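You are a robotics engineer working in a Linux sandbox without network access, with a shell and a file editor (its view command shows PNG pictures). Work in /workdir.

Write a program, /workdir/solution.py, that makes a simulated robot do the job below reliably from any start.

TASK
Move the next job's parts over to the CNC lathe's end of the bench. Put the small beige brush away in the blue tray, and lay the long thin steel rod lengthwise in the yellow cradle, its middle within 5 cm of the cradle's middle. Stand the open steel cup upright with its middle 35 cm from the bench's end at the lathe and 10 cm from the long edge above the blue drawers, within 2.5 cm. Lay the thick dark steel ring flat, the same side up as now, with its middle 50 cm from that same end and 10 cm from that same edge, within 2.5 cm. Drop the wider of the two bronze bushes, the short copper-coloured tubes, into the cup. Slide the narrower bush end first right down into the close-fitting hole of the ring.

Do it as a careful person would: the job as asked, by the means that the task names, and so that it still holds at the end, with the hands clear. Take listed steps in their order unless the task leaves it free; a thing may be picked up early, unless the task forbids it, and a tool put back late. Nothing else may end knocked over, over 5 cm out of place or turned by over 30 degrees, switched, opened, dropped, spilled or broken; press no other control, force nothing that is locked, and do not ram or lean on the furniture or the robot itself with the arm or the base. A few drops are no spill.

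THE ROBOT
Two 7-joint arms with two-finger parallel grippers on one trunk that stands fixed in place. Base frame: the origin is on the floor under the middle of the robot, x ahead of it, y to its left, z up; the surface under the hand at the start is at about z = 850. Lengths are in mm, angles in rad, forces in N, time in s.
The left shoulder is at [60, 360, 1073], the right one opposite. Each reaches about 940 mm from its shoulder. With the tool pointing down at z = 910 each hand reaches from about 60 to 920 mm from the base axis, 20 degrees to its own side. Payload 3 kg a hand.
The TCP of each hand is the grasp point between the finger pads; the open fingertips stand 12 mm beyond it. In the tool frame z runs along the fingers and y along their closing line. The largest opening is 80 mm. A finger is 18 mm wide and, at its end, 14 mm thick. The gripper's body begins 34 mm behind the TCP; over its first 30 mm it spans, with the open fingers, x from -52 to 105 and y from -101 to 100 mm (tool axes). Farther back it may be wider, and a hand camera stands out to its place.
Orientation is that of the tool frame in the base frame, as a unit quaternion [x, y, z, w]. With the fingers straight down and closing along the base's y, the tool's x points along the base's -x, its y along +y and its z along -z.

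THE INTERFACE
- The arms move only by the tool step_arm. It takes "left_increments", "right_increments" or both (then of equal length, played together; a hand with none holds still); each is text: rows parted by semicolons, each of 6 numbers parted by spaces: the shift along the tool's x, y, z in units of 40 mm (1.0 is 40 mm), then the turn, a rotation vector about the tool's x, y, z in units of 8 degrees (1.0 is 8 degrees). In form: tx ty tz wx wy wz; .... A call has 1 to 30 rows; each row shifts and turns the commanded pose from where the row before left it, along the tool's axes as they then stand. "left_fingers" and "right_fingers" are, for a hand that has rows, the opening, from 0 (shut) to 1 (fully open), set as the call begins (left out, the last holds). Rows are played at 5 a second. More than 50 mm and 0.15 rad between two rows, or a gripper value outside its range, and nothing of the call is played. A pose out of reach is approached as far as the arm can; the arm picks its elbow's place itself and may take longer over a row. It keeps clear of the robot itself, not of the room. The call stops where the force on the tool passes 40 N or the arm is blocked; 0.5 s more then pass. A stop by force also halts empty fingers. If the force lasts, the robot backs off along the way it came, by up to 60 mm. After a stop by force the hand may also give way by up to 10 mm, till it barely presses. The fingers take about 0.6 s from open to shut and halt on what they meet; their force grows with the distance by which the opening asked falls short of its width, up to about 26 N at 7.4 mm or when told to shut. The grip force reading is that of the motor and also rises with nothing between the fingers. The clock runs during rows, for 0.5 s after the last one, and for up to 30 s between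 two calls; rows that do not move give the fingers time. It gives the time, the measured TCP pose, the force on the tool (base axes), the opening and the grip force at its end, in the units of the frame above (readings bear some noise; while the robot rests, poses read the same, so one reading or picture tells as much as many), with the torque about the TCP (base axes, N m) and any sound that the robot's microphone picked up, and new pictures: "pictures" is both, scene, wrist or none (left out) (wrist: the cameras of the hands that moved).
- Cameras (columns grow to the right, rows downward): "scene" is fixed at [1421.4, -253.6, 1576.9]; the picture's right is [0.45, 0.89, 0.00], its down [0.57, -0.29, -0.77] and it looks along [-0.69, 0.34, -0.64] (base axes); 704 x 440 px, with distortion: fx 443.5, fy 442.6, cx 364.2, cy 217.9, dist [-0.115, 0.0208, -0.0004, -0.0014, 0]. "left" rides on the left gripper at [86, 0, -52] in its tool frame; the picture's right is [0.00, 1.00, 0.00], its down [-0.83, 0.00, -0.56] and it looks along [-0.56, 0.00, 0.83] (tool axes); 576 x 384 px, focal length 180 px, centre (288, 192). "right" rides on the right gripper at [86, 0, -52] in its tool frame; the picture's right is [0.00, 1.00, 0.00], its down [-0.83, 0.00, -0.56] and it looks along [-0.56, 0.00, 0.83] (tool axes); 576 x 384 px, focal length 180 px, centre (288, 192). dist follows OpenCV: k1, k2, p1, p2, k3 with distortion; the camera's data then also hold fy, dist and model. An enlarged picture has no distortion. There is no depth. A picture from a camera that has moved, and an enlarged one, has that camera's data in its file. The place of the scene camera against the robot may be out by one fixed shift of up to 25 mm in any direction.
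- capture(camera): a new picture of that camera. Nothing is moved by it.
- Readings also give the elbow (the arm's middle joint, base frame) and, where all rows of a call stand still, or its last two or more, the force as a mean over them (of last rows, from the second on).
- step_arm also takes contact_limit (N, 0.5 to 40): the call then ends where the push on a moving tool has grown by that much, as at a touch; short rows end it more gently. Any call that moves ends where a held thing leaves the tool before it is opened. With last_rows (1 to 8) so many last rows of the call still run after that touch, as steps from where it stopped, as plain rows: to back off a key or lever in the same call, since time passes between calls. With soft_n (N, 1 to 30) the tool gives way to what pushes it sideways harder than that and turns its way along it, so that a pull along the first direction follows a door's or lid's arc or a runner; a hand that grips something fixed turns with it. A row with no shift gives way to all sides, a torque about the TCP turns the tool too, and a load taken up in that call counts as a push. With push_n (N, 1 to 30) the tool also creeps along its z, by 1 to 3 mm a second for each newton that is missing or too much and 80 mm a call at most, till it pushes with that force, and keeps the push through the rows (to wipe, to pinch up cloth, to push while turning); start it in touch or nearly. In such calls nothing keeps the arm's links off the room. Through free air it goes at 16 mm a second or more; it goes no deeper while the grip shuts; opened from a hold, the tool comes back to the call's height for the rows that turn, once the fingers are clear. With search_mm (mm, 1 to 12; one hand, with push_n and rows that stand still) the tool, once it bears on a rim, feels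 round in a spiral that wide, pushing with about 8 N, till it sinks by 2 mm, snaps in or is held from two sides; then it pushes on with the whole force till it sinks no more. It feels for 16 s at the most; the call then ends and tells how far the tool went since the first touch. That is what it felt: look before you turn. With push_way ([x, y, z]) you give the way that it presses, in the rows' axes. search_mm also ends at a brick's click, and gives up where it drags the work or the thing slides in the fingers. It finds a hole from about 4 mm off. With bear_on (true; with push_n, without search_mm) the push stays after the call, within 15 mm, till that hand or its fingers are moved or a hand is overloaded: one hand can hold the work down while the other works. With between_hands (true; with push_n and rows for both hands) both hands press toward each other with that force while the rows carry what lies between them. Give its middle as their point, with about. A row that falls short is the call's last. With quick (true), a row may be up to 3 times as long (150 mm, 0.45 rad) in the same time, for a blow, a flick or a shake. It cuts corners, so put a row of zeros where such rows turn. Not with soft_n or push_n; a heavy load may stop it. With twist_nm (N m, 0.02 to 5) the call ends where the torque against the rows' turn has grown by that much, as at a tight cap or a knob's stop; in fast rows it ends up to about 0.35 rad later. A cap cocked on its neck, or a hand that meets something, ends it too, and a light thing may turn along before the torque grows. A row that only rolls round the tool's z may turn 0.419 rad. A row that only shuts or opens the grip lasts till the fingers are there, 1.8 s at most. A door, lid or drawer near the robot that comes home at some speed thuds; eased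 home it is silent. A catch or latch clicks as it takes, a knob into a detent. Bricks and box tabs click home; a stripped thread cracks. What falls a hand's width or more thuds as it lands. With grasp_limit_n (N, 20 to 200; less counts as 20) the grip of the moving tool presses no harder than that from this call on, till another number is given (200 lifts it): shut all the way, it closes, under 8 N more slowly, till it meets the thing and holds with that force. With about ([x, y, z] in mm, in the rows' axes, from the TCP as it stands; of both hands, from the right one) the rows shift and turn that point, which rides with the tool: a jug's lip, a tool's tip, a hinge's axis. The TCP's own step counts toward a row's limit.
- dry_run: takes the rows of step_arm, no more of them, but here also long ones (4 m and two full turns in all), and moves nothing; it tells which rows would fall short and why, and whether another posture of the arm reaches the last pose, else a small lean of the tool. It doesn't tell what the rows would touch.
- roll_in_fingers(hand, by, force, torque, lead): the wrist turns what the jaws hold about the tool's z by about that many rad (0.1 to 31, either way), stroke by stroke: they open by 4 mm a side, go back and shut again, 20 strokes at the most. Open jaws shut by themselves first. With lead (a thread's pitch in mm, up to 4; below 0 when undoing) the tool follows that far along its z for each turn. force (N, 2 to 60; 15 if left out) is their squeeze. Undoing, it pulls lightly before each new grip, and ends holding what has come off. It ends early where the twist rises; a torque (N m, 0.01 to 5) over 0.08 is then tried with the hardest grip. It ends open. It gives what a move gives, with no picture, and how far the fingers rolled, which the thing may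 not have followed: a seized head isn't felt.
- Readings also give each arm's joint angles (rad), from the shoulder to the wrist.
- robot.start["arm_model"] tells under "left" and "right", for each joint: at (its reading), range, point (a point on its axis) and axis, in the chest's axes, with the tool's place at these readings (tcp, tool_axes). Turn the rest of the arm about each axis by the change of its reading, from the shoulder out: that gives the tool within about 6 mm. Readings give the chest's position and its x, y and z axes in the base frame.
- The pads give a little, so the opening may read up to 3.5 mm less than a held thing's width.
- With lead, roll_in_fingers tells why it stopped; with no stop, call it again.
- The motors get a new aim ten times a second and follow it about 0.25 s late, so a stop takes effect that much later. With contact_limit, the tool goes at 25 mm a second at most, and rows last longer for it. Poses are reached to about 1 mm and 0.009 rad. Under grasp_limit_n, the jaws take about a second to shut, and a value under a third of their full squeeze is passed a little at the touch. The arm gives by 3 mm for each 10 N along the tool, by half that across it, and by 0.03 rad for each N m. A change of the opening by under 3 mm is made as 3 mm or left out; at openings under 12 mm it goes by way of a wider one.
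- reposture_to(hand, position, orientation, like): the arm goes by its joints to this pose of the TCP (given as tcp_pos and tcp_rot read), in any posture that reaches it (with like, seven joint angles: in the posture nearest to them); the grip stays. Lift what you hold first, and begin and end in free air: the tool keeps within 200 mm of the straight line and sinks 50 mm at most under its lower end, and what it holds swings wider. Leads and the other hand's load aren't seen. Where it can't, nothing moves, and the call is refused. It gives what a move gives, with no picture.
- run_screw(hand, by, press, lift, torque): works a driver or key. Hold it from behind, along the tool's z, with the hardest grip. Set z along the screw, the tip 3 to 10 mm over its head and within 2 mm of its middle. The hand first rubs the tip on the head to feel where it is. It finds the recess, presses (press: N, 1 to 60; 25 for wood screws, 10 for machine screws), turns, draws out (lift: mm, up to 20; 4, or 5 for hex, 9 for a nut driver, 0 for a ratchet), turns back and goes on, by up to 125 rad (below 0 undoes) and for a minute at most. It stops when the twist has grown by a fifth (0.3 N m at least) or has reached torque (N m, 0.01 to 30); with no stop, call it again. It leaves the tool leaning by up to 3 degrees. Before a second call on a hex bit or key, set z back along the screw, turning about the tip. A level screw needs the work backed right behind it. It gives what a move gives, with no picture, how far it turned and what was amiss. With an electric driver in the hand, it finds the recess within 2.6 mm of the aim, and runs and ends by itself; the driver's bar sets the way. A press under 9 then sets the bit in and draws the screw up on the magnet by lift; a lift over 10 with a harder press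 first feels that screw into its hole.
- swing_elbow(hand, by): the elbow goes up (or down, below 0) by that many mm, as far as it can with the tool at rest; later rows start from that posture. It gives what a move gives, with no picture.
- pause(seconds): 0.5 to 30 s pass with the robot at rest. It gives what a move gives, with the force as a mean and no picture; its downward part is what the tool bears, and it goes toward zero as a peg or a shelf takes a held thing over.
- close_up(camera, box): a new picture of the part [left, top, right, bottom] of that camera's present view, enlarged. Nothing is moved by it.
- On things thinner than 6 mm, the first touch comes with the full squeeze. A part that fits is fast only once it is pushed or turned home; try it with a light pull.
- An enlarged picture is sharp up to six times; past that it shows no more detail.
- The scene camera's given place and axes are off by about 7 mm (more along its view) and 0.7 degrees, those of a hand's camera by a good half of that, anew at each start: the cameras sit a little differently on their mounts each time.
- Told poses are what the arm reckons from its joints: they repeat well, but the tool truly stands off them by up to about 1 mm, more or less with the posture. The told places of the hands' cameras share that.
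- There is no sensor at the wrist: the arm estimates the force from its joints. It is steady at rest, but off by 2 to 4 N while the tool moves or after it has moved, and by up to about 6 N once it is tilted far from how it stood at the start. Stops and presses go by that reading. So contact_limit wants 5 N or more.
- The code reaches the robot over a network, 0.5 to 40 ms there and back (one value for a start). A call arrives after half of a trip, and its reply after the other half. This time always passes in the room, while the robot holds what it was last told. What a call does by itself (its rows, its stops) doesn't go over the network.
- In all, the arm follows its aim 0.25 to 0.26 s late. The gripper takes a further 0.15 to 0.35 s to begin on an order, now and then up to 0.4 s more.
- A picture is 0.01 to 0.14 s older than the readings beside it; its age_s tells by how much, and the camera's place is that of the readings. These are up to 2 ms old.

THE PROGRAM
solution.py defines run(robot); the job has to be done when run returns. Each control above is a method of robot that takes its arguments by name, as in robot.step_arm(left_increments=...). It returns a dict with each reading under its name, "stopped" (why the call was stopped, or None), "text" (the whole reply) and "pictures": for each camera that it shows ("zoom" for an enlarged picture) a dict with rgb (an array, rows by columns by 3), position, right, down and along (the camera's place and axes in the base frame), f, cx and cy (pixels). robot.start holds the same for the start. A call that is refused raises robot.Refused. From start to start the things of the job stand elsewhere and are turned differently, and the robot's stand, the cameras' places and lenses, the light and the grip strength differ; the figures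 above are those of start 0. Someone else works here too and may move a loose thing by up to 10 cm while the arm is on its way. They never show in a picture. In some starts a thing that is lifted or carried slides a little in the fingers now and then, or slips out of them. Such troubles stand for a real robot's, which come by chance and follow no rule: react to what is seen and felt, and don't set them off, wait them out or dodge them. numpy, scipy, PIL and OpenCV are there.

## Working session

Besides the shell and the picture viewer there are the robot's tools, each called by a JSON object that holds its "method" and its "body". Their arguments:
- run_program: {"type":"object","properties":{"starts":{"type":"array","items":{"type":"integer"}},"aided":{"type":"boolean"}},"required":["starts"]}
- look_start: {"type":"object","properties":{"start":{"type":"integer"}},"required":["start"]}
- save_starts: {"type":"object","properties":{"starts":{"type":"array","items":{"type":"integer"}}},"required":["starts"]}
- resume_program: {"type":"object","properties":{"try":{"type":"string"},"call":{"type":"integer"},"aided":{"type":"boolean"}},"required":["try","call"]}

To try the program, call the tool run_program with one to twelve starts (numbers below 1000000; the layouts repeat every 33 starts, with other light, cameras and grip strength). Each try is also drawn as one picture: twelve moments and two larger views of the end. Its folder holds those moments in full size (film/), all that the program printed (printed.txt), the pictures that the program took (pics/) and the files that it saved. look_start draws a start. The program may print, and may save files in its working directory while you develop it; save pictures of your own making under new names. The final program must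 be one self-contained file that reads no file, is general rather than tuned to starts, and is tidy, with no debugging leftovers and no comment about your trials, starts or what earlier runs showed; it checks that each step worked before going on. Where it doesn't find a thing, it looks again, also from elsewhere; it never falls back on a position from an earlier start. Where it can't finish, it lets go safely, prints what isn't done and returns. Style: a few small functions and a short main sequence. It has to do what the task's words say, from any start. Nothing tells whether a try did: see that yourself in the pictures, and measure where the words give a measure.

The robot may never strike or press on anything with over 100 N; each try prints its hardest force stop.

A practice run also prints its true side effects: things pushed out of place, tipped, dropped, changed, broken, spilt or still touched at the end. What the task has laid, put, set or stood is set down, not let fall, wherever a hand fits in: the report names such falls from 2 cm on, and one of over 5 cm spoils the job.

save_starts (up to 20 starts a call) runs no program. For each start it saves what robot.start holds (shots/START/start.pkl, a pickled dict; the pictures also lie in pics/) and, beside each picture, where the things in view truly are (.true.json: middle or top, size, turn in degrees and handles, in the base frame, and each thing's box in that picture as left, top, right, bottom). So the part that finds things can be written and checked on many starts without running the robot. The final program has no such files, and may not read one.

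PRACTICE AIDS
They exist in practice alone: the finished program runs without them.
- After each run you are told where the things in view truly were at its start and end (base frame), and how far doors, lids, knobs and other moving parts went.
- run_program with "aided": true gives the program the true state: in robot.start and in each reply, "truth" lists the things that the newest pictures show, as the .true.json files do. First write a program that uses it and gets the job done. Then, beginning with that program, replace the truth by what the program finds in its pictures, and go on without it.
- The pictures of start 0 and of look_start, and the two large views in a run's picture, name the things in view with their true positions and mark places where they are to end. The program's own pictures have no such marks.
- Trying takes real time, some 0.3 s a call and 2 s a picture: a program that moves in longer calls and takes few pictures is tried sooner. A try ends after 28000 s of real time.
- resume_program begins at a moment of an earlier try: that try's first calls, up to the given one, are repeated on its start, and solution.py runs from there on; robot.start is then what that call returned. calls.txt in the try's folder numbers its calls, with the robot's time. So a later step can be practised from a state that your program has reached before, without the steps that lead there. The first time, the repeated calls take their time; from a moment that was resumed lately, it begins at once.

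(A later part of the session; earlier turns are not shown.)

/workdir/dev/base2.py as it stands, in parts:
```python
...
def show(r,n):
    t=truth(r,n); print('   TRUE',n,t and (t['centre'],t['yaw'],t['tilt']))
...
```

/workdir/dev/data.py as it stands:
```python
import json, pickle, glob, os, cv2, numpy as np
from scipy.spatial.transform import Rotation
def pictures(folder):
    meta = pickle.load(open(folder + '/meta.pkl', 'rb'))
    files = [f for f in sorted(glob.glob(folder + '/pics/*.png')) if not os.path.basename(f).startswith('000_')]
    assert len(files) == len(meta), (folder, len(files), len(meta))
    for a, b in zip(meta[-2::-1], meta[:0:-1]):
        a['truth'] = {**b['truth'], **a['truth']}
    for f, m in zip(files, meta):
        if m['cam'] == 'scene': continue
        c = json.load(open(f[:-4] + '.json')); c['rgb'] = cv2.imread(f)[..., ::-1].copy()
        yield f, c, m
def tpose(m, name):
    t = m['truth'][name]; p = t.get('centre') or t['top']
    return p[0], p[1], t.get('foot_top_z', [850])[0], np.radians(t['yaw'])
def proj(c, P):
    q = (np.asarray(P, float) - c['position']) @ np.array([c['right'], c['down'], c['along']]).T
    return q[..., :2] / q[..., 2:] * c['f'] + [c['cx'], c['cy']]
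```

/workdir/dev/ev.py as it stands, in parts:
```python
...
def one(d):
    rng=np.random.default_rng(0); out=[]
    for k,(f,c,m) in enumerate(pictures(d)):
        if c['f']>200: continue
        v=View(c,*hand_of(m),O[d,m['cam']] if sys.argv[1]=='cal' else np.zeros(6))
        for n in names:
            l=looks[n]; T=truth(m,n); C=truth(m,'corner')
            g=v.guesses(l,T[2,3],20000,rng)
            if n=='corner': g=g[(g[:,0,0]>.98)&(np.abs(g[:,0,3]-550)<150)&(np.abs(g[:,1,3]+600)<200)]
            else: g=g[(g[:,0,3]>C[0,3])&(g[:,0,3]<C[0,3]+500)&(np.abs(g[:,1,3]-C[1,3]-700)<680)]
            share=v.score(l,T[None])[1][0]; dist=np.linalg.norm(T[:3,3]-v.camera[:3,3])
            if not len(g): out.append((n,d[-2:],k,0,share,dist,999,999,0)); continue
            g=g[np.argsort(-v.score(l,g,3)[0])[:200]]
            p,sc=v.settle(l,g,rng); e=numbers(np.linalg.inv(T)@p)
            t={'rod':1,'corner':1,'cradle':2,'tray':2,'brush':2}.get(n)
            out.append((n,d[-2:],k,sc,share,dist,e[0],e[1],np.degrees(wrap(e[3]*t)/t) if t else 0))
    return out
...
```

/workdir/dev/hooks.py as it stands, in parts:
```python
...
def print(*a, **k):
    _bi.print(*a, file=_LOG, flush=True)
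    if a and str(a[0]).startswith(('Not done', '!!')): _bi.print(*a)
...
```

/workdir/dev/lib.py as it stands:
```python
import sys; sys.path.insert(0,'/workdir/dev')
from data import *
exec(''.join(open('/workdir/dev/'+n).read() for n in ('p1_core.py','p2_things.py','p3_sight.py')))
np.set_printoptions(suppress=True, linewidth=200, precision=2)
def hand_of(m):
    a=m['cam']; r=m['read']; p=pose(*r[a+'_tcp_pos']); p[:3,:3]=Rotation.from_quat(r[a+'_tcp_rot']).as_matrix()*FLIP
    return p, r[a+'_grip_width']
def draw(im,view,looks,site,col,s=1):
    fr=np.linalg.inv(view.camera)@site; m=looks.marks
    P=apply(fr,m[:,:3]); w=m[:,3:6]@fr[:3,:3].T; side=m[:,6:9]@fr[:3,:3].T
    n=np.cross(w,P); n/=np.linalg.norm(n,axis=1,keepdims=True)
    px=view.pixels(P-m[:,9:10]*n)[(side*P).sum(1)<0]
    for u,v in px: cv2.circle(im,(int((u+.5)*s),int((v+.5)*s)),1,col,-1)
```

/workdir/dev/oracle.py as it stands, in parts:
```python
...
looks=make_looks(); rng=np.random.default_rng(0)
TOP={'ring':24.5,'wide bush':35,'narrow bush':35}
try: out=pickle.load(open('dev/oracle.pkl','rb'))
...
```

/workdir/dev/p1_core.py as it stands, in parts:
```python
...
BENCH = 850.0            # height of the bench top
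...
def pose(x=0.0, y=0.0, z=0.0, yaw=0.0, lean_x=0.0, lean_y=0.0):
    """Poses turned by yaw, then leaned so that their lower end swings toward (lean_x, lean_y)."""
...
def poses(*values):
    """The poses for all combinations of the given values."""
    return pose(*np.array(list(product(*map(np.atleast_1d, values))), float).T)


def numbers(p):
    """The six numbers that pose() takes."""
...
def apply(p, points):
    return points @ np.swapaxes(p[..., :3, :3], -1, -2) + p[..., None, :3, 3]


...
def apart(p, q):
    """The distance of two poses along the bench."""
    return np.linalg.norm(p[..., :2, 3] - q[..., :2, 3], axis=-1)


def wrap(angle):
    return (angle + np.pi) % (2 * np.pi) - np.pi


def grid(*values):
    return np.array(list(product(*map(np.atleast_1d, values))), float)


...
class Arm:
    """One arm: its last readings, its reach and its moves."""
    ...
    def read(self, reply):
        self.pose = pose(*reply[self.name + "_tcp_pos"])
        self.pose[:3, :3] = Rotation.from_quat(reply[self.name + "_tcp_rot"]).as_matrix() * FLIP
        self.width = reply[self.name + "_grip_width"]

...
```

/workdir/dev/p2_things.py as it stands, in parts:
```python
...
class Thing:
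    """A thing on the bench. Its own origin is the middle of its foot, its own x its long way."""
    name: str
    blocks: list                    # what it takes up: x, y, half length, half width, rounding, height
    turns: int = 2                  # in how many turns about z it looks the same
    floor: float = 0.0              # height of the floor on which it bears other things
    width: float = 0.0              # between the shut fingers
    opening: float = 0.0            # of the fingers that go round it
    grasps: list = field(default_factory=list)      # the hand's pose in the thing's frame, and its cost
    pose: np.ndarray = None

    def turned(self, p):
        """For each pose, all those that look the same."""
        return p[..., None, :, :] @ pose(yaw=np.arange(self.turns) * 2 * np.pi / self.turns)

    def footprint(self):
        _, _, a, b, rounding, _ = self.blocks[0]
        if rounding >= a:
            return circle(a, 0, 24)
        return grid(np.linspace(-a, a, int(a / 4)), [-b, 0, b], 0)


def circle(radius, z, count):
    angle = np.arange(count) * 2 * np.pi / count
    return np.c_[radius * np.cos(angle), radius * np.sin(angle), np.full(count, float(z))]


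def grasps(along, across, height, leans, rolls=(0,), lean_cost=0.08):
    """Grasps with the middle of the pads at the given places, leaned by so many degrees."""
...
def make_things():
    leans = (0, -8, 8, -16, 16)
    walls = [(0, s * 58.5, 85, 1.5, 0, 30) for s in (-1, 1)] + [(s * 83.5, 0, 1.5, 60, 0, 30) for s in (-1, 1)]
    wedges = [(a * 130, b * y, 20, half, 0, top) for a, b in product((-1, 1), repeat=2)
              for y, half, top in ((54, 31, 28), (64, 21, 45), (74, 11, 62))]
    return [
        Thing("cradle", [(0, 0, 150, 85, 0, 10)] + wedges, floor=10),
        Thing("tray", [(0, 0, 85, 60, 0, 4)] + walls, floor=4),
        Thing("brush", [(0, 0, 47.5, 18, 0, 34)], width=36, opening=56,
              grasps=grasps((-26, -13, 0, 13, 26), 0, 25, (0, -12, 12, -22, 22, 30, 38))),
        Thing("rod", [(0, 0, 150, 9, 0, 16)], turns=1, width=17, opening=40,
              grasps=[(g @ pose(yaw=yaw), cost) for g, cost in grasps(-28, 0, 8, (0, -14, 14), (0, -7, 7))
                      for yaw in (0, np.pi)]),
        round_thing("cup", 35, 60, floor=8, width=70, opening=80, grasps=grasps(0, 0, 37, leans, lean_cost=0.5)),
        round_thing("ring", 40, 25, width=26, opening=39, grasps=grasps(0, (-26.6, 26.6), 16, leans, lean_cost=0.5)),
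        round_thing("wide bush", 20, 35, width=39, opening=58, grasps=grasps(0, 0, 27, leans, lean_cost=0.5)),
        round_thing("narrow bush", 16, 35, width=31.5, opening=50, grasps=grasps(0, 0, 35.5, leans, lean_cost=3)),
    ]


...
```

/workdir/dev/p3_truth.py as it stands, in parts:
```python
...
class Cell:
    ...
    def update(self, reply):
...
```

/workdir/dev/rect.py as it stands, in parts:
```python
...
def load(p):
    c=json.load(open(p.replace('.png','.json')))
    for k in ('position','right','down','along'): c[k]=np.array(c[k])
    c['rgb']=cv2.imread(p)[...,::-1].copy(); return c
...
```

View /workdir/dev/m1.png

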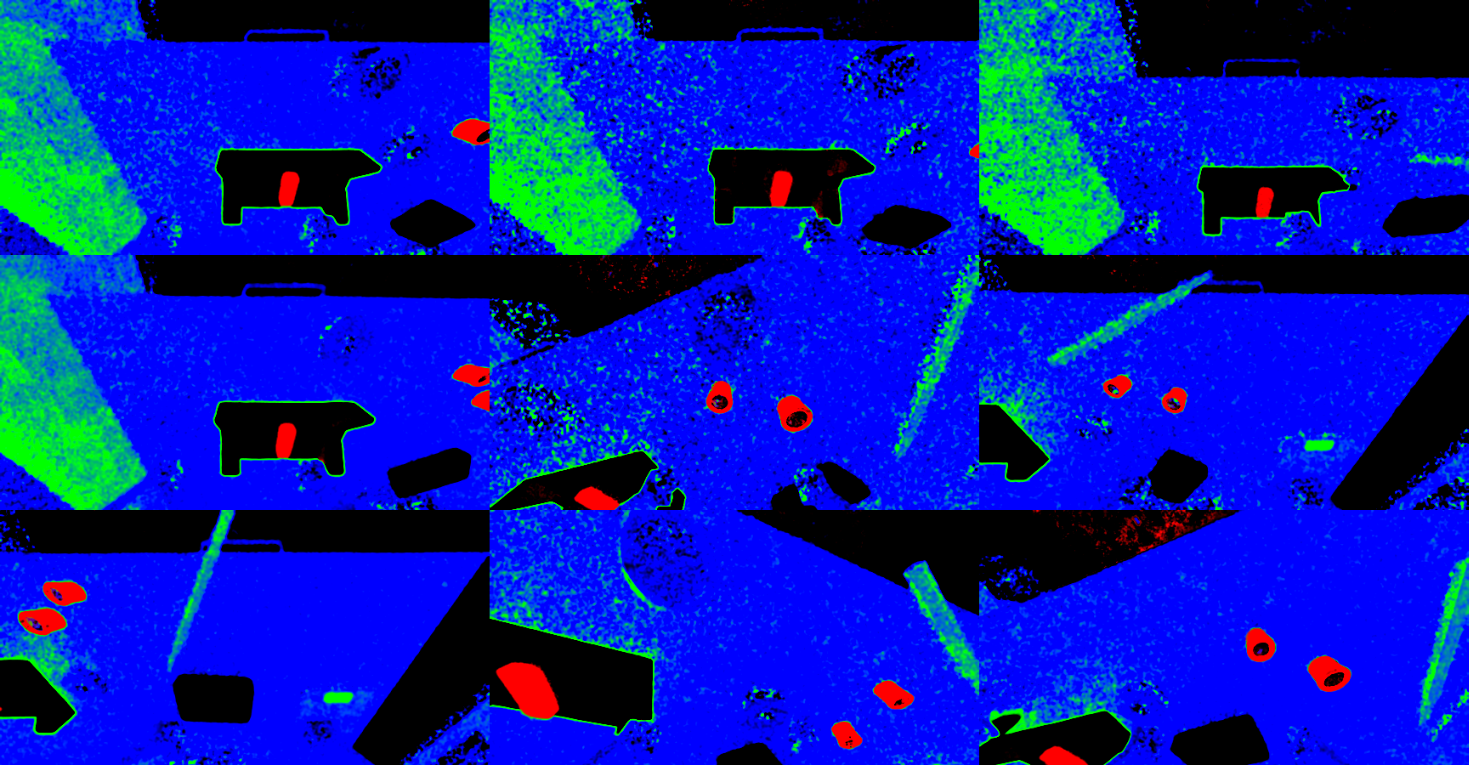

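```bash
cd /workdir; cat > dev/p3_sight.py <<'E'


# ---------------------------------------------------------------- how things look

def marks(line, count, facing=0, radius=0.0, reverse=0.0):
    """Marks spread along an edge whose brighter side is on its left.

    A mark holds its place, the edge's way, the side from which it shows (facing: 1 from the right, -1 from the
    left, 0 from above), the radius of a round body about the line, and the credit for reversed contrast."""
    line = np.asarray(line, float)
    legs = np.diff(line, axis=0)
    run = np.r_[0, np.cumsum(np.linalg.norm(legs, axis=1))]
    at = (np.arange(count) + 0.5) * run[-1] / count
    leg = np.searchsorted(run, at) - 1
    way = legs[leg] / np.diff(run)[leg, None]
    side = facing * np.cross(way, [0, 0, 1]) if facing else np.tile([0, 0, 1], (count, 1))
    return np.c_[line[leg] + way * (at - run[leg])[:, None], way, side, np.zeros(count) + radius, np.full(count, reverse)]


def loop(a, b, rounding, z):
    """A closed outline with rounded corners, anticlockwise."""
    corners = np.repeat([[1, 1, 0], [-1, 1, 0], [-1, -1, 0], [1, -1, 0]], 24, axis=0)
    line = circle(rounding, z, 96) + corners * [a - rounding, b - rounding, 0]
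    return np.r_[line, line[:1]]


def rim(radius, z, count, hole=False, **rest):
    return marks(loop(radius, radius, radius, z)[::-1 if hole else 1], count, **rest)


def flanks(start, end, count, radius, **rest):
    """The two outlines of a round body."""
    return np.r_[marks([start, end], count, radius=radius, **rest),
                 marks([end, start], count, radius=np.flip(radius), **rest)]


def walls(top, foot, count):
    """The outline of a solid with upright walls: its top where these face away, else its foot."""
    return np.r_[marks(top, count, facing=-1), marks(top * [1, 1, 0] + [0, 0, foot], count, facing=1)]


@dataclass(eq=False)
class Looks:
    """What a thing shows in a picture."""
    colour: str
    spots: np.ndarray       # points that have this colour
    edges: list             # groups of marks, each with the layer of the picture in which it shows


def bush_looks(radius):
    return Looks("tan", circle(radius - 2.5, 35, 12),
                 [("warm", rim(radius - 0.25, 35, 32)), ("light", rim(radius - 5.4, 35, 32, hole=True)),
                  ("warm", np.r_[rim(radius - 1, 0, 20, facing=1), flanks([0, 0, 3], [0, 0, 30], 5, radius - 0.5)])])


def rod_looks():
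    butt, shoulder, tip, taper = [-150, 0, 8], [60, 0, 8], [150, 0, 8], np.linspace(6.5, 3, 10)
    return Looks("green", grid(np.linspace(-145, 55, 20), [-3, 3], 10), [
        ("light", flanks(butt, shoulder, 16, 8.6, reverse=0.7)),
        ("green", np.r_[flanks(butt, shoulder, 16, 8.6), flanks(shoulder, tip, 10, taper)]),
        ("light", np.r_[flanks(shoulder, tip, 10, taper - 1.5, reverse=0.3),
                        marks([[-150, 8, 8], [-150, 4.6, 16], [-150, -4.6, 16], [-150, -8, 8]], 6, reverse=0.7),
                        marks([[60, -8, 8], [60, -4.6, 16], [60, 4.6, 16], [60, 8, 8]], 4, reverse=1)])])


def make_looks():
    half = np.array([[150, -85, 62], [150, -23, 10], [150, 23, 10], [150, 85, 62], [110, 85, 62], [110, 85, 10],
                     [-110, 85, 10], [-110, 85, 62], [-150, 85, 62]], float)
    return {
        "corner": Looks("grey", grid([30, 100, 170], [30, 100, 170], 0),
                        [("cold", marks([[0, 600, 0], [0, 100, 0]], 40)), ("light", marks([[450, 0, 0], [10, 0, 0]], 40))]),
        "cradle": Looks("yellow", grid([-90, 90], [-60, -30, 30, 60], 10),
                        [("yellow", walls(np.r_[half, half[1:] * [-1, -1, 1]], 0, 90))]),
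        "tray": Looks("blue", grid([-70, 0, 70], [-48, 48], 20), [("blue", walls(loop(85, 60, 8, 30), 0, 70))]),
        "brush": Looks("beige", grid([-32, -11, 11, 32], [-8, 8], 33), [("tan", walls(loop(45.5, 17.5, 12, 32), 18, 50))]),
        "rod": rod_looks(),
        "cup": Looks("grey", circle(30, 60, 12),
                     [("light", rim(25.7, 60, 36, hole=True)), ("light", rim(35, 60, 36, reverse=0.7)),
                      ("light", np.r_[rim(35, 1, 24, facing=1, reverse=1), flanks([0, 0, 3], [0, 0, 55], 6, 35, reverse=1)])]),
        "ring": Looks("grey", circle(28, 25, 12),
                      [("light", rim(16, 24.5, 36, hole=True)), ("light", rim(39.7, 1, 36, facing=1, reverse=1)),
                       ("light", np.r_[rim(39, 24, 36, facing=1, reverse=0.5), rim(40, 24.5, 36, facing=-1, reverse=1)])]),
        "wide bush": bush_looks(20),
        "narrow bush": bush_looks(16),
    }


# ---------------------------------------------------------------- pictures

def ramp(value, low, high):
    return np.clip((value - low) / (high - low), 0, 1)


def sample(image, pixels):
    return cv2.remap(image, pixels, None, cv2.INTER_LINEAR)


def slopes(layer, noise, blur=1.0):
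    """The layer's gradient, scaled so that every clear edge has a crest of about one."""
    slope = np.dstack(np.gradient(cv2.GaussianBlur(layer, (0, 0), blur))[::-1])
    return slope / (cv2.dilate(np.linalg.norm(slope, axis=2), np.ones((5, 5))) + noise)[..., None]


def mount(error):
    """The small shift and turn by which a camera sits off its told place."""
    out = pose(*error[:3])
    out[:3, :3] = Rotation.from_rotvec(error[3:]).as_matrix()
    return out


class View:
    """A picture of a hand's camera."""
    BENCH_POINTS = grid(np.arange(590, 950, 12), np.arange(-500, 650, 12), BENCH)

    def __init__(self, picture, hand, opening, error=np.zeros(6)):
        self.told = pose(*picture["position"])
        self.told[:3, :3] = np.array([picture["right"], picture["down"], picture["along"]]).T
        self.camera = self.told @ mount(error)
        self.f, self.centre = picture["f"], np.array([picture["cx"], picture["cy"]]) - 0.5
        rgb = cv2.GaussianBlur(picture["rgb"].astype(np.float32) / 255, (0, 0), 0.7)
        self.open = np.ones(rgb.shape[:2], np.float32)
        for side in (1, -1):
            self.hide(hand, np.r_[grid([-11, 11], side * (opening / 2 + np.array([-3, 17])), -14),
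                                  grid([-11, 11], side * (opening / 2 - 3), 14),
                                  grid([-14, 14], side * (opening / 2 + np.array([6, 42])), 34)])
        self.hide(hand, grid([-23, 23], [-104, 104], [32, 50]))
        self.colours = self.sort_colours(rgb)
        warm = rgb[..., 0] - rgb[..., 2]
        self.slopes = {name: slopes(self.colours[name], 0.06) for name in ("tan", "yellow", "blue")}
        self.slopes.update(light=slopes(np.log(rgb.mean(2) + 0.05), 0.012), warm=slopes(warm, 0.006),
                           cold=slopes(-warm, 0.003), green=slopes(self.colours["green"], 0.025, 1.6))

    def sort_colours(self, rgb):
        """How much each pixel has of each colour. The rod is a shade greener than the bench."""
        hue, saturation, value = cv2.split(cv2.cvtColor(rgb, cv2.COLOR_RGB2HSV))
        strong = ramp(saturation, 0.2, 0.34) * ramp(saturation * value, 0.02, 0.06)
        colours = {name: strong * ramp(hue, low - 3, low + 3) * ramp(hue, high + 3, high - 3)
                   for name, low, high in (("tan", 20, 42), ("yellow", 42, 64), ("blue", 208, 232))}
        grey = 1 - strong
        green = cv2.GaussianBlur(np.log((rgb[..., 1] + 0.04) / (rgb @ np.float32([0.4, 0, 0.6]) + 0.04)), (0, 0), 1)
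        bench = self.pixels(apply(np.linalg.inv(self.camera), self.BENCH_POINTS))[None]
        bare = sample(grey * self.open, bench) > 0.9
        green -= np.median(sample(green, bench)[bare]) if bare.any() else 0
        return dict(colours, grey=grey, green=grey * ramp(green, 0, 0.025),
                    beige=colours["tan"] * ramp(saturation, 0.58, 0.48) * ramp(value, 0.25, 0.4))

    def hide(self, frame, corners):
        pixels = self.pixels(apply(np.linalg.inv(self.camera) @ frame, corners))
        cv2.fillConvexPoly(self.open, cv2.convexHull(pixels.astype(np.int32)), 0)

    def pixels(self, points):
        return (points[..., :2] * (self.f / np.maximum(points[..., 2:], 10)) + self.centre).astype(np.float32)

    def on_plane(self, pixels, z):
        rays = np.c_[(pixels - self.centre) / self.f, np.ones(len(pixels))] @ self.camera[:3, :3].T
        return self.camera[:3, 3] + rays * ((z - self.camera[2, 3]) / np.minimum(rays[:, 2], -0.05))[:, None]

    def match(self, layer, group, frames):
        """For each pose: how well the marks lie on edges, how many are in view, and how many face the camera."""
        place = apply(frames, group[:, :3])
        way, side = (group[:, i:i + 3] @ frames[:, :3, :3].transpose(0, 2, 1) for i in (3, 6))
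        normal = np.cross(way, place)
        normal /= np.linalg.norm(normal, axis=-1, keepdims=True)
        pixels = self.pixels(place - group[:, 9:10] * normal)
        slope = sample(self.slopes[layer], pixels) / np.linalg.norm(normal[..., :2], axis=-1, keepdims=True)
        across = slope[..., 0] * normal[..., 0] + slope[..., 1] * normal[..., 1]
        along = slope[..., 0] * normal[..., 1] - slope[..., 1] * normal[..., 0]
        fit = np.maximum(np.maximum(across, -across * group[:, 10]) - along ** 2 / (np.abs(across) + 0.3), 0)
        faces = (side * place).sum(-1) < 0
        shows = faces * sample(self.open, pixels)
        return (fit * shows).sum(1) / (shows.sum(1) + 0.01), shows.sum(1), faces.sum(1)

    def score(self, looks, sites, every=1):
        """How well the picture shows a thing at each of these poses, and how much of it would be in view."""
        frames = (np.linalg.inv(self.camera) @ sites).astype(np.float32)
        fit, shows, faces = np.array([self.match(layer, group[::every].astype(np.float32), frames)
                                      for layer, group in looks.edges]).transpose(1, 0, 2)
        fit = np.exp((shows * np.log(fit + 0.02)).sum(0) / (shows.sum(0) + 1e-6)) - 0.02
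        share = shows.sum(0) / np.maximum(faces.sum(0), 1)
        spots = self.pixels(apply(frames, looks.spots.astype(np.float32)))
        free = sample(self.open, spots)
        colour = (sample(self.colours[looks.colour], spots) * free).sum(1) / (free.sum(1) + 0.01)
        return fit * ramp(share, 0.1, 0.7) * ramp(colour, 0.1, 0.55), share

    def guesses(self, looks, level, count, rng):
        """Poses on a level that put a mark of the thing's first group on one of the picture's edges."""
        layer, group = looks.edges[0]
        slope = self.slopes[layer]
        crests = np.argwhere(np.linalg.norm(slope, axis=2) * self.open > 0.4)
        if not len(crests):
            return np.zeros((0, 4, 4))
        rows, columns = crests[rng.integers(len(crests), size=count)].T
        m = group[rng.integers(len(group), size=count)]
        pixels, across = np.c_[columns, rows], slope[rows, columns]
        here = self.on_plane(pixels, level + m[:, 2])
        way = self.on_plane(pixels + across[:, ::-1] * [-1, 1], level + m[:, 2]) - here
        yaw = np.arctan2(way[:, 1], way[:, 0]) - np.arctan2(m[:, 4], m[:, 3])
        return pose(*here.T, yaw) @ pose(*-(m[:, :3] + m[:, 9:10] * np.cross(m[:, 3:6], [0, 0, 1])).T)

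    def settle(self, looks, sites, rng, reach=60.0):
        """Shifts and turns poses till they fit; gives the best and its score."""
        extent = np.abs(looks.edges[0][1][:, :2]).max()
        for keep, size in zip((10, 8, 6, 4, 2, 1, 1, 1), np.geomspace(reach, 2, 8)):
            sites = sites[np.argsort(-self.score(looks, sites)[0])[:keep]]
            steps = rng.choice([-size, 0, size], (150, 3)) * 30 ** -rng.random((150, 3))
            steps[0] = 0
            tried = sites[:, None] @ pose(steps[:, 0], steps[:, 1], 0, steps[:, 2] / extent)
            scores = self.score(looks, tried.reshape(-1, 4, 4))[0].reshape(len(sites), -1)
            sites = tried[np.arange(len(sites)), scores.argmax(1)]
        return sites[scores.max(1).argmax()], scores.max()
E
sed -i 's/m=looks.marks/m=np.concatenate([g for _,g in looks.edges])/' dev/lib.py
python3 - <<'E'
s=open('/workdir/dev/ev.py').read()
s=s.replace("p,sc=v.settle(l,g,rng); e","p,sc=v.settle(l,g,rng)\n            if n=='rod': p,sc=v.settle(l,p@poses(np.arange(-120,121,4),0,0,[0,np.pi]),rng,20)\n            e")
open('/workdir/dev/ev.py','w').write(s)
E
export OMP_NUM_THREADS=1 OPENBLAS_NUM_THREADS=1; time python3 dev/ev.py cal all
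```

```text
== corner visible 8 found 8 score pct [0.65 0.67 0.73 0.78] rms [1.52 3.28 0.17]
   wrong ('42', 2) [  0.59   0.62 644.63  -0.11  13.88   0.08]
   wrong ('47', 7) [  0.53   0.16 855.6   -1.68 249.35   0.01]
   wrong ('48', 7) [  0.52   0.18 850.02  -3.59 250.62  -0.2 ]
   wrong ('38', 2) [  0.49   0.51 700.07   3.07  13.41   0.38]
   wrong ('42', 3) [  0.48   0.61 706.04  13.06   4.49   1.33]
== cradle visible 50 found 50 score pct [0.46 0.47 0.53 0.62] rms [1.76 1.07 0.29]
   wrong ('41', 11) [  0.35   0.37 347.13 -97.63   0.36   0.2 ]
   wrong ('40', 16) [  0.3    0.32 632.9  -62.67  64.87  89.87]
   wrong ('42', 10) [  0.29   0.3  489.07 -29.18  67.02  36.54]
   wrong ('42', 16) [  0.28   0.03 713.58  -5.11  78.82  35.66]
   wrong ('44', 14) [  0.27   0.26 387.64 -62.78  66.04  89.82]
== tray visible 21 found 21 score pct [0.51 0.57 0.62 0.75] rms [2.25 2.74 0.46]
   wrong ('49', 2) [  0.43   0.42 526.36  22.85 -20.82  89.83]
   wrong ('39', 11) [  0.37   0.4  547.07  16.75 -24.38  87.83]
   wrong ('41', 6) [  0.36   0.37 563.51 -27.81 -30.75  89.38]
   wrong ('49', 0) [  0.34   0.32 569.16  26.61  29.81 -89.48]
   wrong ('51', 12) [  0.33   0.36 307.98 -23.61 -28.92 -89.3 ]
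== brush visible 68 found 68 score pct [0.39 0.42 0.48 0.67] rms [2.38 2.92 1.41]
   wrong ('41', 16) [  0.45   1.   618.29  18.88   7.75 -41.05]
   wrong ('44', 9) [  0.42   0.34 484.42 -22.34 -17.67 -65.82]
   wrong ('47', 9) [  0.42   0.36 524.49 -22.95 -15.74 -69.29]
   wrong ('48', 9) [  0.38   0.56 524.21  -5.63  -3.39 -19.02]
   wrong ('49', 9) [  0.38   0.56 521.92  -5.93  -0.38 -19.76]
   weak  ('48', 4) [  0.39   1.   377.66   2.31  -1.58   0.21]
   weak  ('47', 4) [  0.42   1.   374.65   1.75  -1.79   0.42]
   weak  ('48', 3) [  0.42   1.   422.92  -1.31   0.04  -1.57]
   weak  ('38', 12) [  0.43   1.   335.89   1.98  -1.89   0.73]
== rod visible 62 found 60 score pct [0.43 0.47 0.48 0.57] rms [2.16 1.5  0.58]
   wrong ('37', 8) [  0.54   0.79 324.61   1.31  -0.91 178.53]
   wrong ('37', 5) [  0.53   0.79 459.89   0.83  -0.57 177.55]
   wrong ('37', 7) [  0.52   0.93 348.39 -38.97  -1.19   0.44]
   wrong ('44', 8) [   0.47    0.68  403.75    2.72   -1.36 -175.98]
   wrong ('40', 3) [   0.46    0.    278.98 -834.72 -318.53  -83.85]
   weak  ('51', 4) [  0.43   0.8  388.89  -1.44  -1.56  -1.77]
   weak  ('37', 7) [  0.52   0.93 348.39 -38.97  -1.19   0.44]
   weak  ('37', 8) [  0.54   0.79 324.61   1.31  -0.91 178.53]
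== cup visible 101 found 101 score pct [0.46 0.51 0.54 0.62] rms [1.03 1.18 0.  ]
   wrong ('37', 14) [   0.41    0.    395.22  216.   -460.32    0.  ]
   wrong ('51', 6) [   0.39    0.07  280.82 -139.38 -459.59    0.  ]
   wrong ('42', 14) [   0.38    0.39  380.74 -320.78 -442.3     0.  ]
   wrong ('40', 16) [   0.38    0.37  403.94    9.9  -467.38    0.  ]
   wrong ('42', 6) [   0.37    0.    263.35 -256.21 -171.84    0.  ]
== ring visible 123 found 123 score pct [0.55 0.59 0.62 0.69] rms [0.73 0.6  0.  ]
   wrong ('48', 14) [   0.44    0.36  345.74 -120.12  342.83    0.  ]
   wrong ('48', 16) [   0.43    0.13  364.54  190.94 -135.66    0.  ]
   wrong ('42', 16) [  0.42   0.   456.15 187.36 264.69   0.  ]
   wrong ('44', 8) [   0.41    0.    284.62  709.14 -222.99    0.  ]
   wrong ('40', 6) [   0.4     0.05  362.43  -12.91 -173.82    0.  ]
== wide bush visible 109 found 109 score pct [0.44 0.57 0.67 0.76] rms [0.71 0.75 0.  ]
   wrong ('44', 1) [   0.41    0.19  617.84 -104.57   -9.13    0.  ]
   wrong ('40', 6) [  0.4    0.   498.89  40.7  -98.33   0.  ]
   wrong ('49', 10) [  0.38   0.   224.42 -81.3  -74.24   0.  ]
   wrong ('44', 3) [   0.37    0.    267.01 -100.8   -13.86    0.  ]
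   wrong ('42', 5) [  0.33   0.07 355.02 -18.56 102.08   0.  ]
   weak  ('38', 7) [  0.44   1.   362.61   1.16   4.67   0.  ]
== narrow bush visible 118 found 118 score pct [0.44 0.55 0.61 0.78] rms [0.96 0.99 0.  ]
   wrong ('35', 1) [  0.51   0.   659.11 155.11  73.94   0.  ]
   wrong ('51', 10) [  0.49   0.   249.03 -62.67  59.99   0.  ]
   wrong ('42', 16) [  0.46   0.28 315.93  82.95 -60.48   0.  ]
   wrong ('47', 12) [  0.46   0.   249.26 147.97  59.62   0.  ]
   wrong ('47', 6) [  0.46   0.   415.65 147.85  63.17   0.  ]
   weak  ('39', 5) [  0.44   1.   423.21  -5.89  -2.3    0.  ]
real	3m12.188s
user	6m8.801s
sys	0m7.624s
```

```bash
cd /workdir; python3 - <<'E'
s=open('dev/p3_sight.py').read()
# bronze and beige things may hide grey ones
s=s.replace('''        self.colours = self.sort_colours(rgb)
''','''        self.colours = self.sort_colours(rgb)
        self.bronze = cv2.dilate(cv2.blur(self.colours["tan"], (3, 3)), np.ones((5, 5)))
''')
s=s.replace('def match(self, layer, group, frames):','def match(self, layer, group, frames, free):').replace('shows = faces * sample(self.open, pixels)','shows = faces * sample(free, pixels)')
s=s.replace('''        fit, shows, faces = np.array([self.match(layer, group[::every].astype(np.float32), frames)
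''','''        free = self.open * (1 - self.bronze) if looks.colour == "grey" else self.open
        fit, shows, faces = np.array([self.match(layer, group[::every].astype(np.float32), frames, free)
''')
s=s.replace('''        free = sample(self.open, spots)
''','''        free = sample(free, spots)
''')
s=s.replace('''    def guesses(self, looks, level, count, rng):
        """Poses on a level that put a mark of the thing's first group on one of the picture's edges."""
''','''    def guesses(self, looks, levels, count, rng):
        """Poses on these levels that put a mark of the thing's first group on one of the picture's edges."""
''').replace('''        m = group[rng.integers(len(group), size=count)]
''','''        m, level = rng.choice(group, count), rng.choice(levels, count)
''')
open('dev/p3_sight.py','w').write(s)
s=open('dev/p2_things.py').read()
s=s.replace("    pose: np.ndarray = None\n","    pose: np.ndarray = None\n    track: list = field(default_factory=list)       # its sightings since it last moved\n")
s=s.replace("grasps(0, 0, 35.5, leans, lean_cost=3)","grasps(0, 0, 26.5, leans, lean_cost=3)")
open('dev/p2_things.py','w').write(s)
E
cat > dev/p3_cell.py <<'E'


# ---------------------------------------------------------------- the cell

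class Cell:
    """The two arms, and what their cameras have shown of the bench."""
    HOSTS = {"wide bush": "cup", "narrow bush": "ring"}

    def __init__(self, robot):
        self.robot, self.rng = robot, np.random.default_rng(0)
        self.arms = self.left, self.right = Arm(robot, "left"), Arm(robot, "right")
        self.things = {thing.name: thing for thing in make_things()}
        self.looks = make_looks()
        self.corner = None      # of the bench at the lathe: x runs from the long edge, y from the end
        self.tracks = []

    def others(self, thing):
        return [other for other in self.things.values() if other is not thing and other.pose is not None]

    def view(self, arm):
        picture = self.robot.capture(camera=arm.name)["pictures"][arm.name]
        return View(picture, arm.pose, arm.width, arm.camera_error)

    def possible(self, thing, sites):
        """Which sites lie on the bench, at the height of what bears the thing there, and near where it was."""
        level = np.full(len(sites), BENCH)
        for other in self.others(thing):
            if other.name in ("cradle", "tray"):
                local = apply(np.linalg.inv(other.pose), sites[:, :3, 3])
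                level[(np.abs(local[:, :2]) < other.blocks[0][2:4]).all(1)] += other.floor
        corner = (500, -680) if self.corner is None else self.corner[:2, 3]
        good = (np.abs(sites[:, :2, 3] - corner - [260, 700]) < [270, 690]).all(1) & (np.abs(sites[:, 2, 3] - level) < 1)
        return good if thing.pose is None else good & (apart(sites, thing.pose) < 170)

    def locate(self, view, thing):
        """The pose in which the picture shows a thing, with its score; that is 0 if it doesn't show."""
        looks, best, score = self.looks[thing.name], None, 0
        if thing.pose is not None and view.score(looks, thing.pose[None])[1][0] > 0.4:
            best, score = view.settle(looks, thing.pose[None], self.rng, 15)
            if score < 0.4 or apart(best, thing.pose) > 20:
                best, score = None, 0
        if score < 0.62:
            sites = view.guesses(looks, BENCH + np.array([0, 0, 4, 10]), 30000, self.rng)
            sites = sites[self.possible(thing, sites)]
            if len(sites):
                sites = sites[np.argsort(-view.score(looks, sites, 3)[0])[:200]]
                site, fresh = view.settle(looks, sites, self.rng)
                if thing.name == "rod":
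                    site, fresh = view.settle(looks, site @ poses(np.arange(-120, 121, 4), 0, 0, [0, np.pi]), self.rng, 20)
                if fresh > max(0.48, score + 0.04) and self.possible(thing, site[None])[0]:
                    best, score = site, fresh
        return best, score

    def look(self, arm, held=None):
        """Takes a picture and notes where it shows things; gives those that it shows."""
        view = self.view(arm)
        seen = {}
        for thing in self.things.values():
            site, score = (None, 0) if thing is held else self.locate(view, thing)
            if score and np.linalg.norm(site[:3, 3] - view.camera[:3, 3]) < 520:
                seen[thing] = site, score
        bushes = sorted((thing for thing in seen if thing.name in self.HOSTS), key=lambda thing: seen[thing][1])
        if len(bushes) == 2 and apart(*(seen[bush][0] for bush in bushes)) < 25:
            del seen[bushes[0]]
        for thing, (site, score) in seen.items():
            self.note(arm, view, thing, site, score)
        self.calibrate()
        for thing, (site, _) in seen.items():
            top = apply(view.told @ mount(arm.camera_error) @ np.linalg.inv(view.camera) @ site, thing.top())[0]
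            eye = (view.told @ mount(arm.camera_error))[:3, 3]
            thing.pose = site.copy()
            thing.pose[:2, 3] = (eye + (top - eye) * (site[2, 3] + thing.top()[0, 2] - eye[2]) / (top - eye)[2])[:2]
        self.scores = {thing.name: round(float(score), 2) for thing, (_, score) in seen.items()}
        return seen

    def note(self, arm, view, thing, site, score):
        if thing.pose is None or apart(site, thing.pose) > 20:
            thing.track = []
        if thing.turns > 2 and score > 0.5:
            if not thing.track:
                self.tracks.append(thing.track)
            top = apply(site, thing.top())
            ray = apply(np.linalg.inv(view.camera), top)[0]
            doubt = 0.4 + 0.003 * (ray @ ray) / (view.camera[2, 3] - top[0, 2])
            thing.track.append((self.arms.index(arm), view.told, ray, top[0, 2], doubt))

    def calibrate(self):
        """Finds the cameras' errors with which all sightings of each round thing agree best."""
        tracks = [[np.array(part) for part in zip(*track)] for track in self.tracks if len(track) > 1]
        scale = np.array([2.2, 2.2, 5, 0.004, 0.004, 0.004])

        def misfits(errors):
            mounts = np.array([mount(error * scale) for error in errors.reshape(2, 6)])
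            out = [errors]
            for arm, told, ray, z, doubt in tracks:
                camera = told @ mounts[arm]
                ray = np.einsum("nij,nj->ni", camera[:, :3, :3], ray)
                place = camera[:, :2, 3] + ray[:, :2] * ((z - camera[:, 2, 3]) / ray[:, 2])[:, None]
                out.append(((place - np.average(place, 0, doubt ** -2)) / doubt[:, None]).ravel())
            return np.concatenate(out)
        errors = least_squares(misfits, np.ravel([arm.camera_error / scale for arm in self.arms]), loss="soft_l1").x
        self.left.camera_error, self.right.camera_error = errors.reshape(2, 6) * scale
E
python3 - <<'E'
s=open('/workdir/dev/p2_things.py').read()
s=s.replace("    def footprint(self):","    def top(self):\n        return np.array([[0.0, 0.0, self.blocks[0][5]]])\n\n    def footprint(self):")
open('/workdir/dev/p2_things.py','w').write(s)
s=open('/workdir/dev/lib.py').read()
s=s.replace("'p3_sight.py')","'p3_sight.py','p3_cell.py')")
open('/workdir/dev/lib.py','w').write(s)
E
cat > dev/replay.py <<'E'
import sys; sys.path.insert(0,'dev')
from lib import *
from multiprocessing import Pool
import time
cv2.setNumThreads(1)
class Fake:
    start=pickle.load(open('shots/0/start.pkl','rb'))
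skip=eval(sys.argv[1])
def one(d):
    r=Fake(); cell=Cell(r); out=d[-2:]+'\n'; E=[]; t0=time.time()
    for k,(f,c,m) in enumerate(pictures(d)):
        if c['f']>200 or k in skip: continue
        arm=cell.left if m['cam']=='left' else cell.right
        arm.pose,arm.width=hand_of(m); r.capture=lambda camera:{'pictures':{camera:c}}
        seen=cell.look(arm)
        for th in seen:
            e=numbers(np.linalg.inv(pose(*tpose(m,th.name)))@th.pose)
            if np.linalg.norm(e[:3])>14 or (th.turns<3 and abs(wrap(e[3]*th.turns))>.15): out+='  %d %s %s %s\n'%(k,th.name,e[:4].round(1),cell.scores[th.name])
        tgt={6:'brush',11:'cup',12:'ring',14:'narrow bush',16:'rod'}.get(k)
        if tgt:
            th=cell.things[tgt]; e=(np.linalg.inv(arm.pose)@th.pose)[:2,3]-(np.linalg.inv(arm.pose)@pose(*tpose(m,tgt)))[:2,3] if th.pose is not None else None
            E.append('%s %s %s'%(tgt[:4],e.round(1),cell.scores.get(tgt)))
        if k==10: out+='  missing %s\n'%[n for n,t in cell.things.items() if t.pose is None] if any(t.pose is None for t in cell.things.values()) else ''
    return out+'  '+' | '.join(E)+' t=%.0f'%(time.time()-t0)
for o in Pool(2).imap(one,sorted(glob.glob('runs/008_start*'))): print(o)
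E
export OMP_NUM_THREADS=1 OPENBLAS_NUM_THREADS=1; time python3 dev/replay.py "()"
```

```text
35
  2 brush [  6.9  -7.9 -10.   -0. ] 0.72
  brus [-0.9  0.7] 0.73 | cup [ 0.1 -0.3] 0.53 | ring [-0.  -0.4] 0.75 | narr [-0.3 -0.4] 0.81 | rod [-0.5  0.6] 0.62 t=18
37
  2 brush [  6.7  -7.5 -10.    3.1] 0.78
  5 rod [ 0.4 -1.2  0.   3.1] 0.53
  7 rod [-11.5  -4.    0.    3.1] 0.5
  8 rod [ 0.9 -3.7  0.   3.1] 0.53
  brus [-1.7 -1.3] 0.73 | cup [ 0.3 -0.6] 0.57 | ring [0.2 0.5] 0.73 | narr [ 0.3 -0.2] 0.79 | rod [1.8 0.5] 0.57 t=18
38
  2 brush [  6.6  -9.3 -10.   -0. ] 0.7
  brus [-1.1 -0.7] 0.75 | cup [0.3 0.4] 0.66 | ring [ 0.8 -0.1] 0.61 | narr [0.2 0.2] 0.83 | rod [ 2.5 -0.1] 0.67 t=20
39
  brus [-0.8  0. ] 0.68 | cup [0.2 0.3] 0.57 | ring [-0.8 -0.1] 0.72 | narr [0.2 0.4] 0.81 | rod [-12.   -6.5] 0.58 t=19
40
  1 brush [ 16.2   7.9 -10.   -3.1] 0.52
  brus [-0.2  2.6] 0.58 | cup [-0.1  0. ] 0.58 | ring [-0.6  0.2] 0.65 | narr [-0.   0.2] 0.81 | rod [1.8 0.7] 0.61 t=18
41
  0 ring [12.9  6.   0.   0. ] 0.66
  1 brush [  9.4   3.2 -10.   -3.1] 0.73
  brus [-0.4  0.8] 0.75 | cup [ 0.1 -0.2] 0.58 | ring [ 1.4 -0.4] 0.76 | narr [ 0.2 -0.6] 0.84 | rod [2.7 0.2] 0.59 t=19
42
  1 brush [ 18.9   7.1 -10.    0. ] 0.49
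  brus [-1.1 -0.6] 0.57 | cup [-0.6  0.8] 0.53 | ring [0.6 0.5] 0.71 | narr [-0.1  0.3] 0.8 | rod [1.6 0.5] 0.71 t=19
44
  1 narrow bush [  0.2 -18.4   0.   -1.5] 0.6
  2 brush [  5.2 -10.3 -10.    3.1] 0.67
  brus [ 0.9 -2.2] 0.65 | cup [0.8 0.3] 0.58 | ring [ 0.3 -0.7] 0.68 | narr [ 0.6 -0.3] 0.81 | rod [1.8 5.7] 0.5 t=20
47
  brus [-1.1  0.5] 0.6 | cup [0.1 0.2] 0.58 | ring [-0.5 -0. ] 0.69 | narr [-0.8  0.3] 0.8 | rod [2.5 0.4] 0.59 t=20
48
  12 brush [ 2.1  4.5  0.  -0.1] 0.53
  brus [-0.3  1.6] 0.49 | cup [ 0.9 -0.5] 0.59 | ring [-0.  -0.3] 0.77 | narr [-1.8 -0.4] 0.65 | rod [ 1.3 -0.1] 0.54 t=19
49
  4 rod [25.9  0.6  0.   0. ] 0.5
  brus [-1.4 -0. ] 0.65 | cup [ 0.6 -0.5] 0.55 | ring [-0.2  0.2] 0.67 | narr [-0.1 -0.3] 0.84 | rod [1.3 1.7] 0.57 t=19
51
  1 brush [ 10.2   3.1 -10.   -3.1] 0.7
  brus [0.1 0.2] 0.69 | cup [0.2 0.3] 0.58 | ring [-0.2  1.1] 0.6 | narr [0.5 0.6] 0.82 | rod [1.6 0.3] 0.55 t=20
real	1m56.430s
user	3m43.618s
sys	0m4.384s
```

```bash
cd /workdir; cat > /tmp/t4.py <<'E'
import sys; sys.path.insert(0,'dev')
from lib import *
O=pickle.load(open('dev/oracle.pkl','rb')); looks=make_looks(); rng=np.random.default_rng(0)
ims=[]
for s,k,n in ((39,16,'rod'),(44,16,'rod'),(48,14,'narrow bush'),(48,6,'brush')):
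    d='runs/008_start%d'%s
    f,c,m=list(pictures(d))[k]; v=View(c,*hand_of(m),O[d,m['cam']]); T=pose(*tpose(m,n)); l=looks[n]
    p,sc=v.settle(l,T@poses(np.arange(-20,21,4),np.arange(-8,9,2)),rng); print(s,n,v.score(l,T[None]),sc,numbers(np.linalg.inv(T)@p))
    im=cv2.resize((c['rgb'][...,::-1]*(0.6+0.4*v.open[...,None])).astype(np.uint8),None,fx=1.4,fy=1.4)
    draw(im,v,l,p,(0,255,0),1.4); ims.append(im)
cv2.imwrite('dev/m1.png',np.vstack([np.hstack(ims[:2]),np.hstack(ims[2:])]))
E
python3 /tmp/t4.py
```

```text
39 rod (array([0.49]), array([0.96])) 0.6001606960455647 [ 0.52  1.11  0.    0.01 -0.   -0.  ]
44 rod (array([0.46]), array([1.])) 0.5161410960983529 [ 3.71  0.74  0.   -0.01 -0.   -0.  ]
48 narrow bush (array([0.4]), array([1.])) 0.6476802565787453 [ 1.57  0.23  0.    1.85 -0.   -0.  ]
48 brush (array([0.48]), array([1.])) 0.525705403739472 [-2.2   0.52  0.   -0.01 -0.   -0.  ]
```

View /workdir/dev/m1.png

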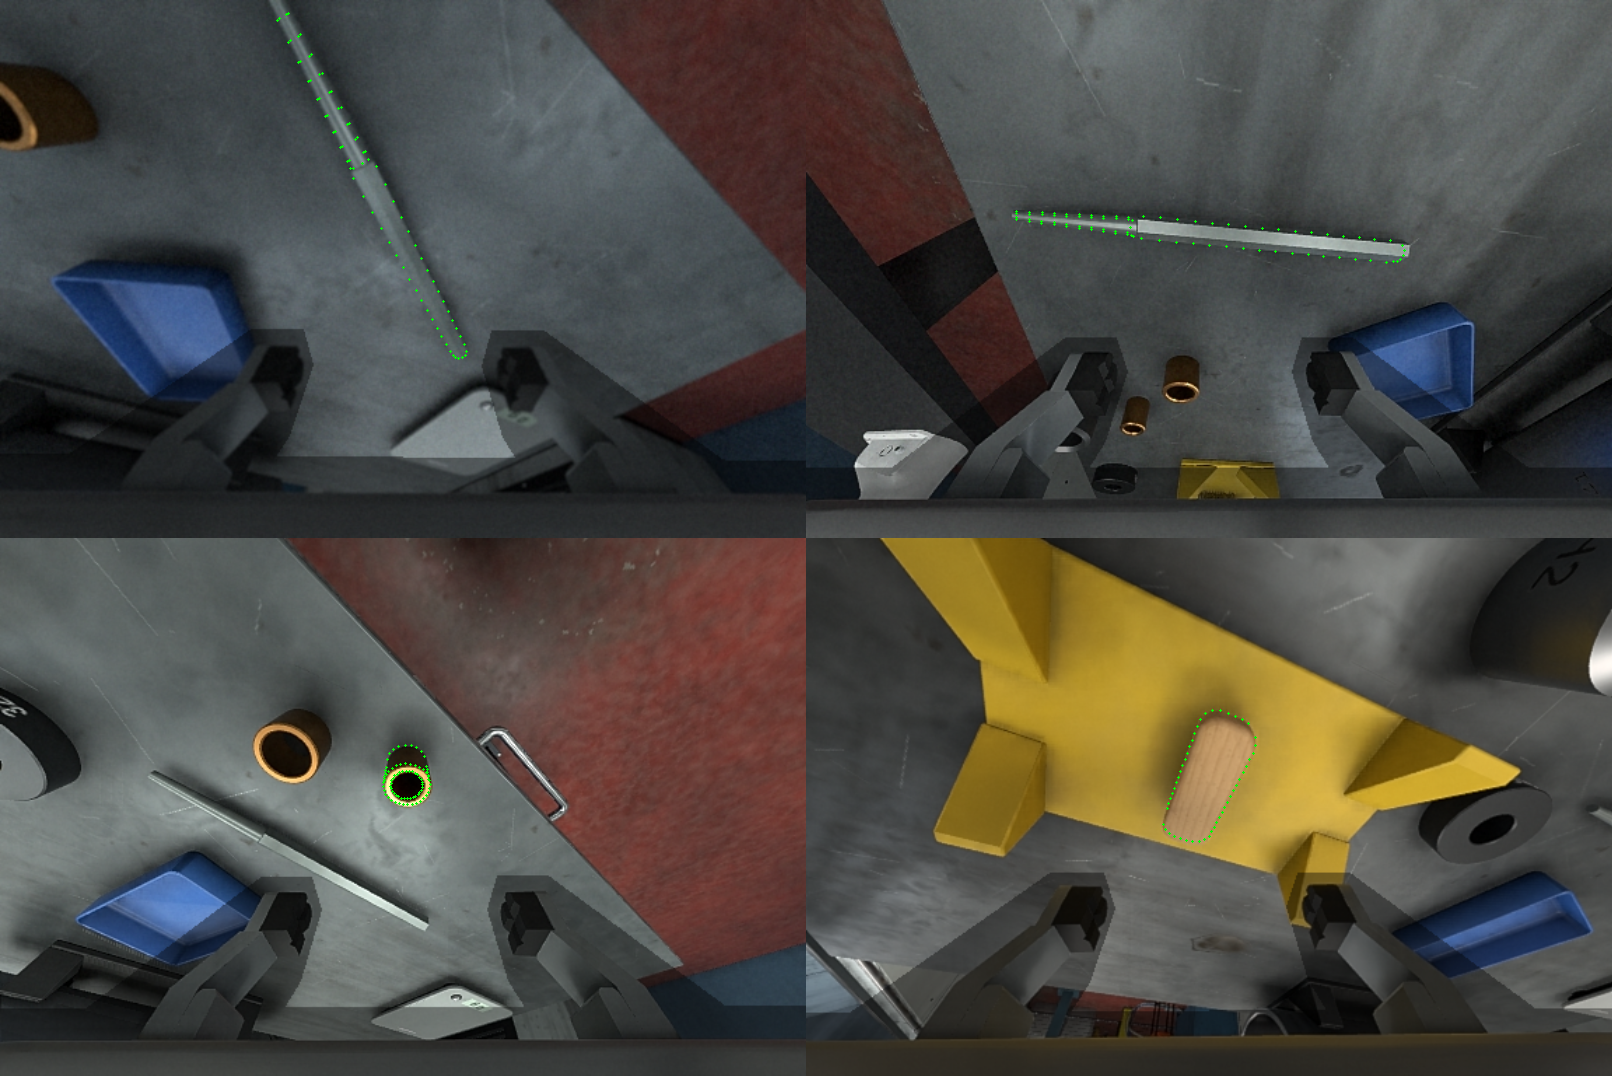

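```bash
cd /workdir; cat > /tmp/t5.py <<'E'
import sys; sys.path.insert(0,'dev')
from lib import *
O=pickle.load(open('dev/oracle.pkl','rb')); looks=make_looks(); rng=np.random.default_rng(0)
V=[]
for d in sorted(glob.glob('runs/008_start*')):
    P=list(pictures(d))
    for k in (1,4,6):
        f,c,m=P[k]; v=View(c,*hand_of(m),O[d,m['cam']]); v.slopes['tan2']=slopes(v.colours['tan'],0.04,1.6); V.append((v,pose(*tpose(m,'brush')),k))
def ev(a,b,r,z,z0,layer):
    L=Looks('beige',looks['brush'].spots,[(layer,walls(loop(a,b,r,z),z0,50))]); out=[]
    for v,T,k in V:
        g=T@poses(np.arange(-4,4.1,1),np.arange(-4,4.1,1)); s=v.score(L,g)[0]; out.append((s.max(),*numbers(np.linalg.inv(T)@g[s.argmax()])[:2]))
    return np.array(out)
x=[45.5,17.5,12,32,18]
for it in range(2):
    for i,vals in enumerate(([43,44,45,46,47],[16,16.5,17,17.5,18],[8,10,12,14],[30,31,32,33,34],[14,17,20,22,24])):
        sc=[ev(*(x[:i]+[v]+x[i+1:]),'tan')[:,0].mean() for v in vals]; x[i]=vals[int(np.argmax(sc))]
    print(x)
for layer in ('tan','tan2'):
    o=ev(*x,layer); print(layer,np.percentile(o[:,0],[0,10,50]),o[:,1:].mean(0),o[:,1:].std(0))
E
python3 /tmp/t5.py
```

```text
[47, 17.5, 12, 32, 17]
[47, 17.5, 14, 33, 17]
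tan [0.41 0.59 0.71] [-1.14  0.58] [1.32 1.75]
tan2 [0.55 0.69 0.77] [-1.17  0.64] [1.32 1.73]
```

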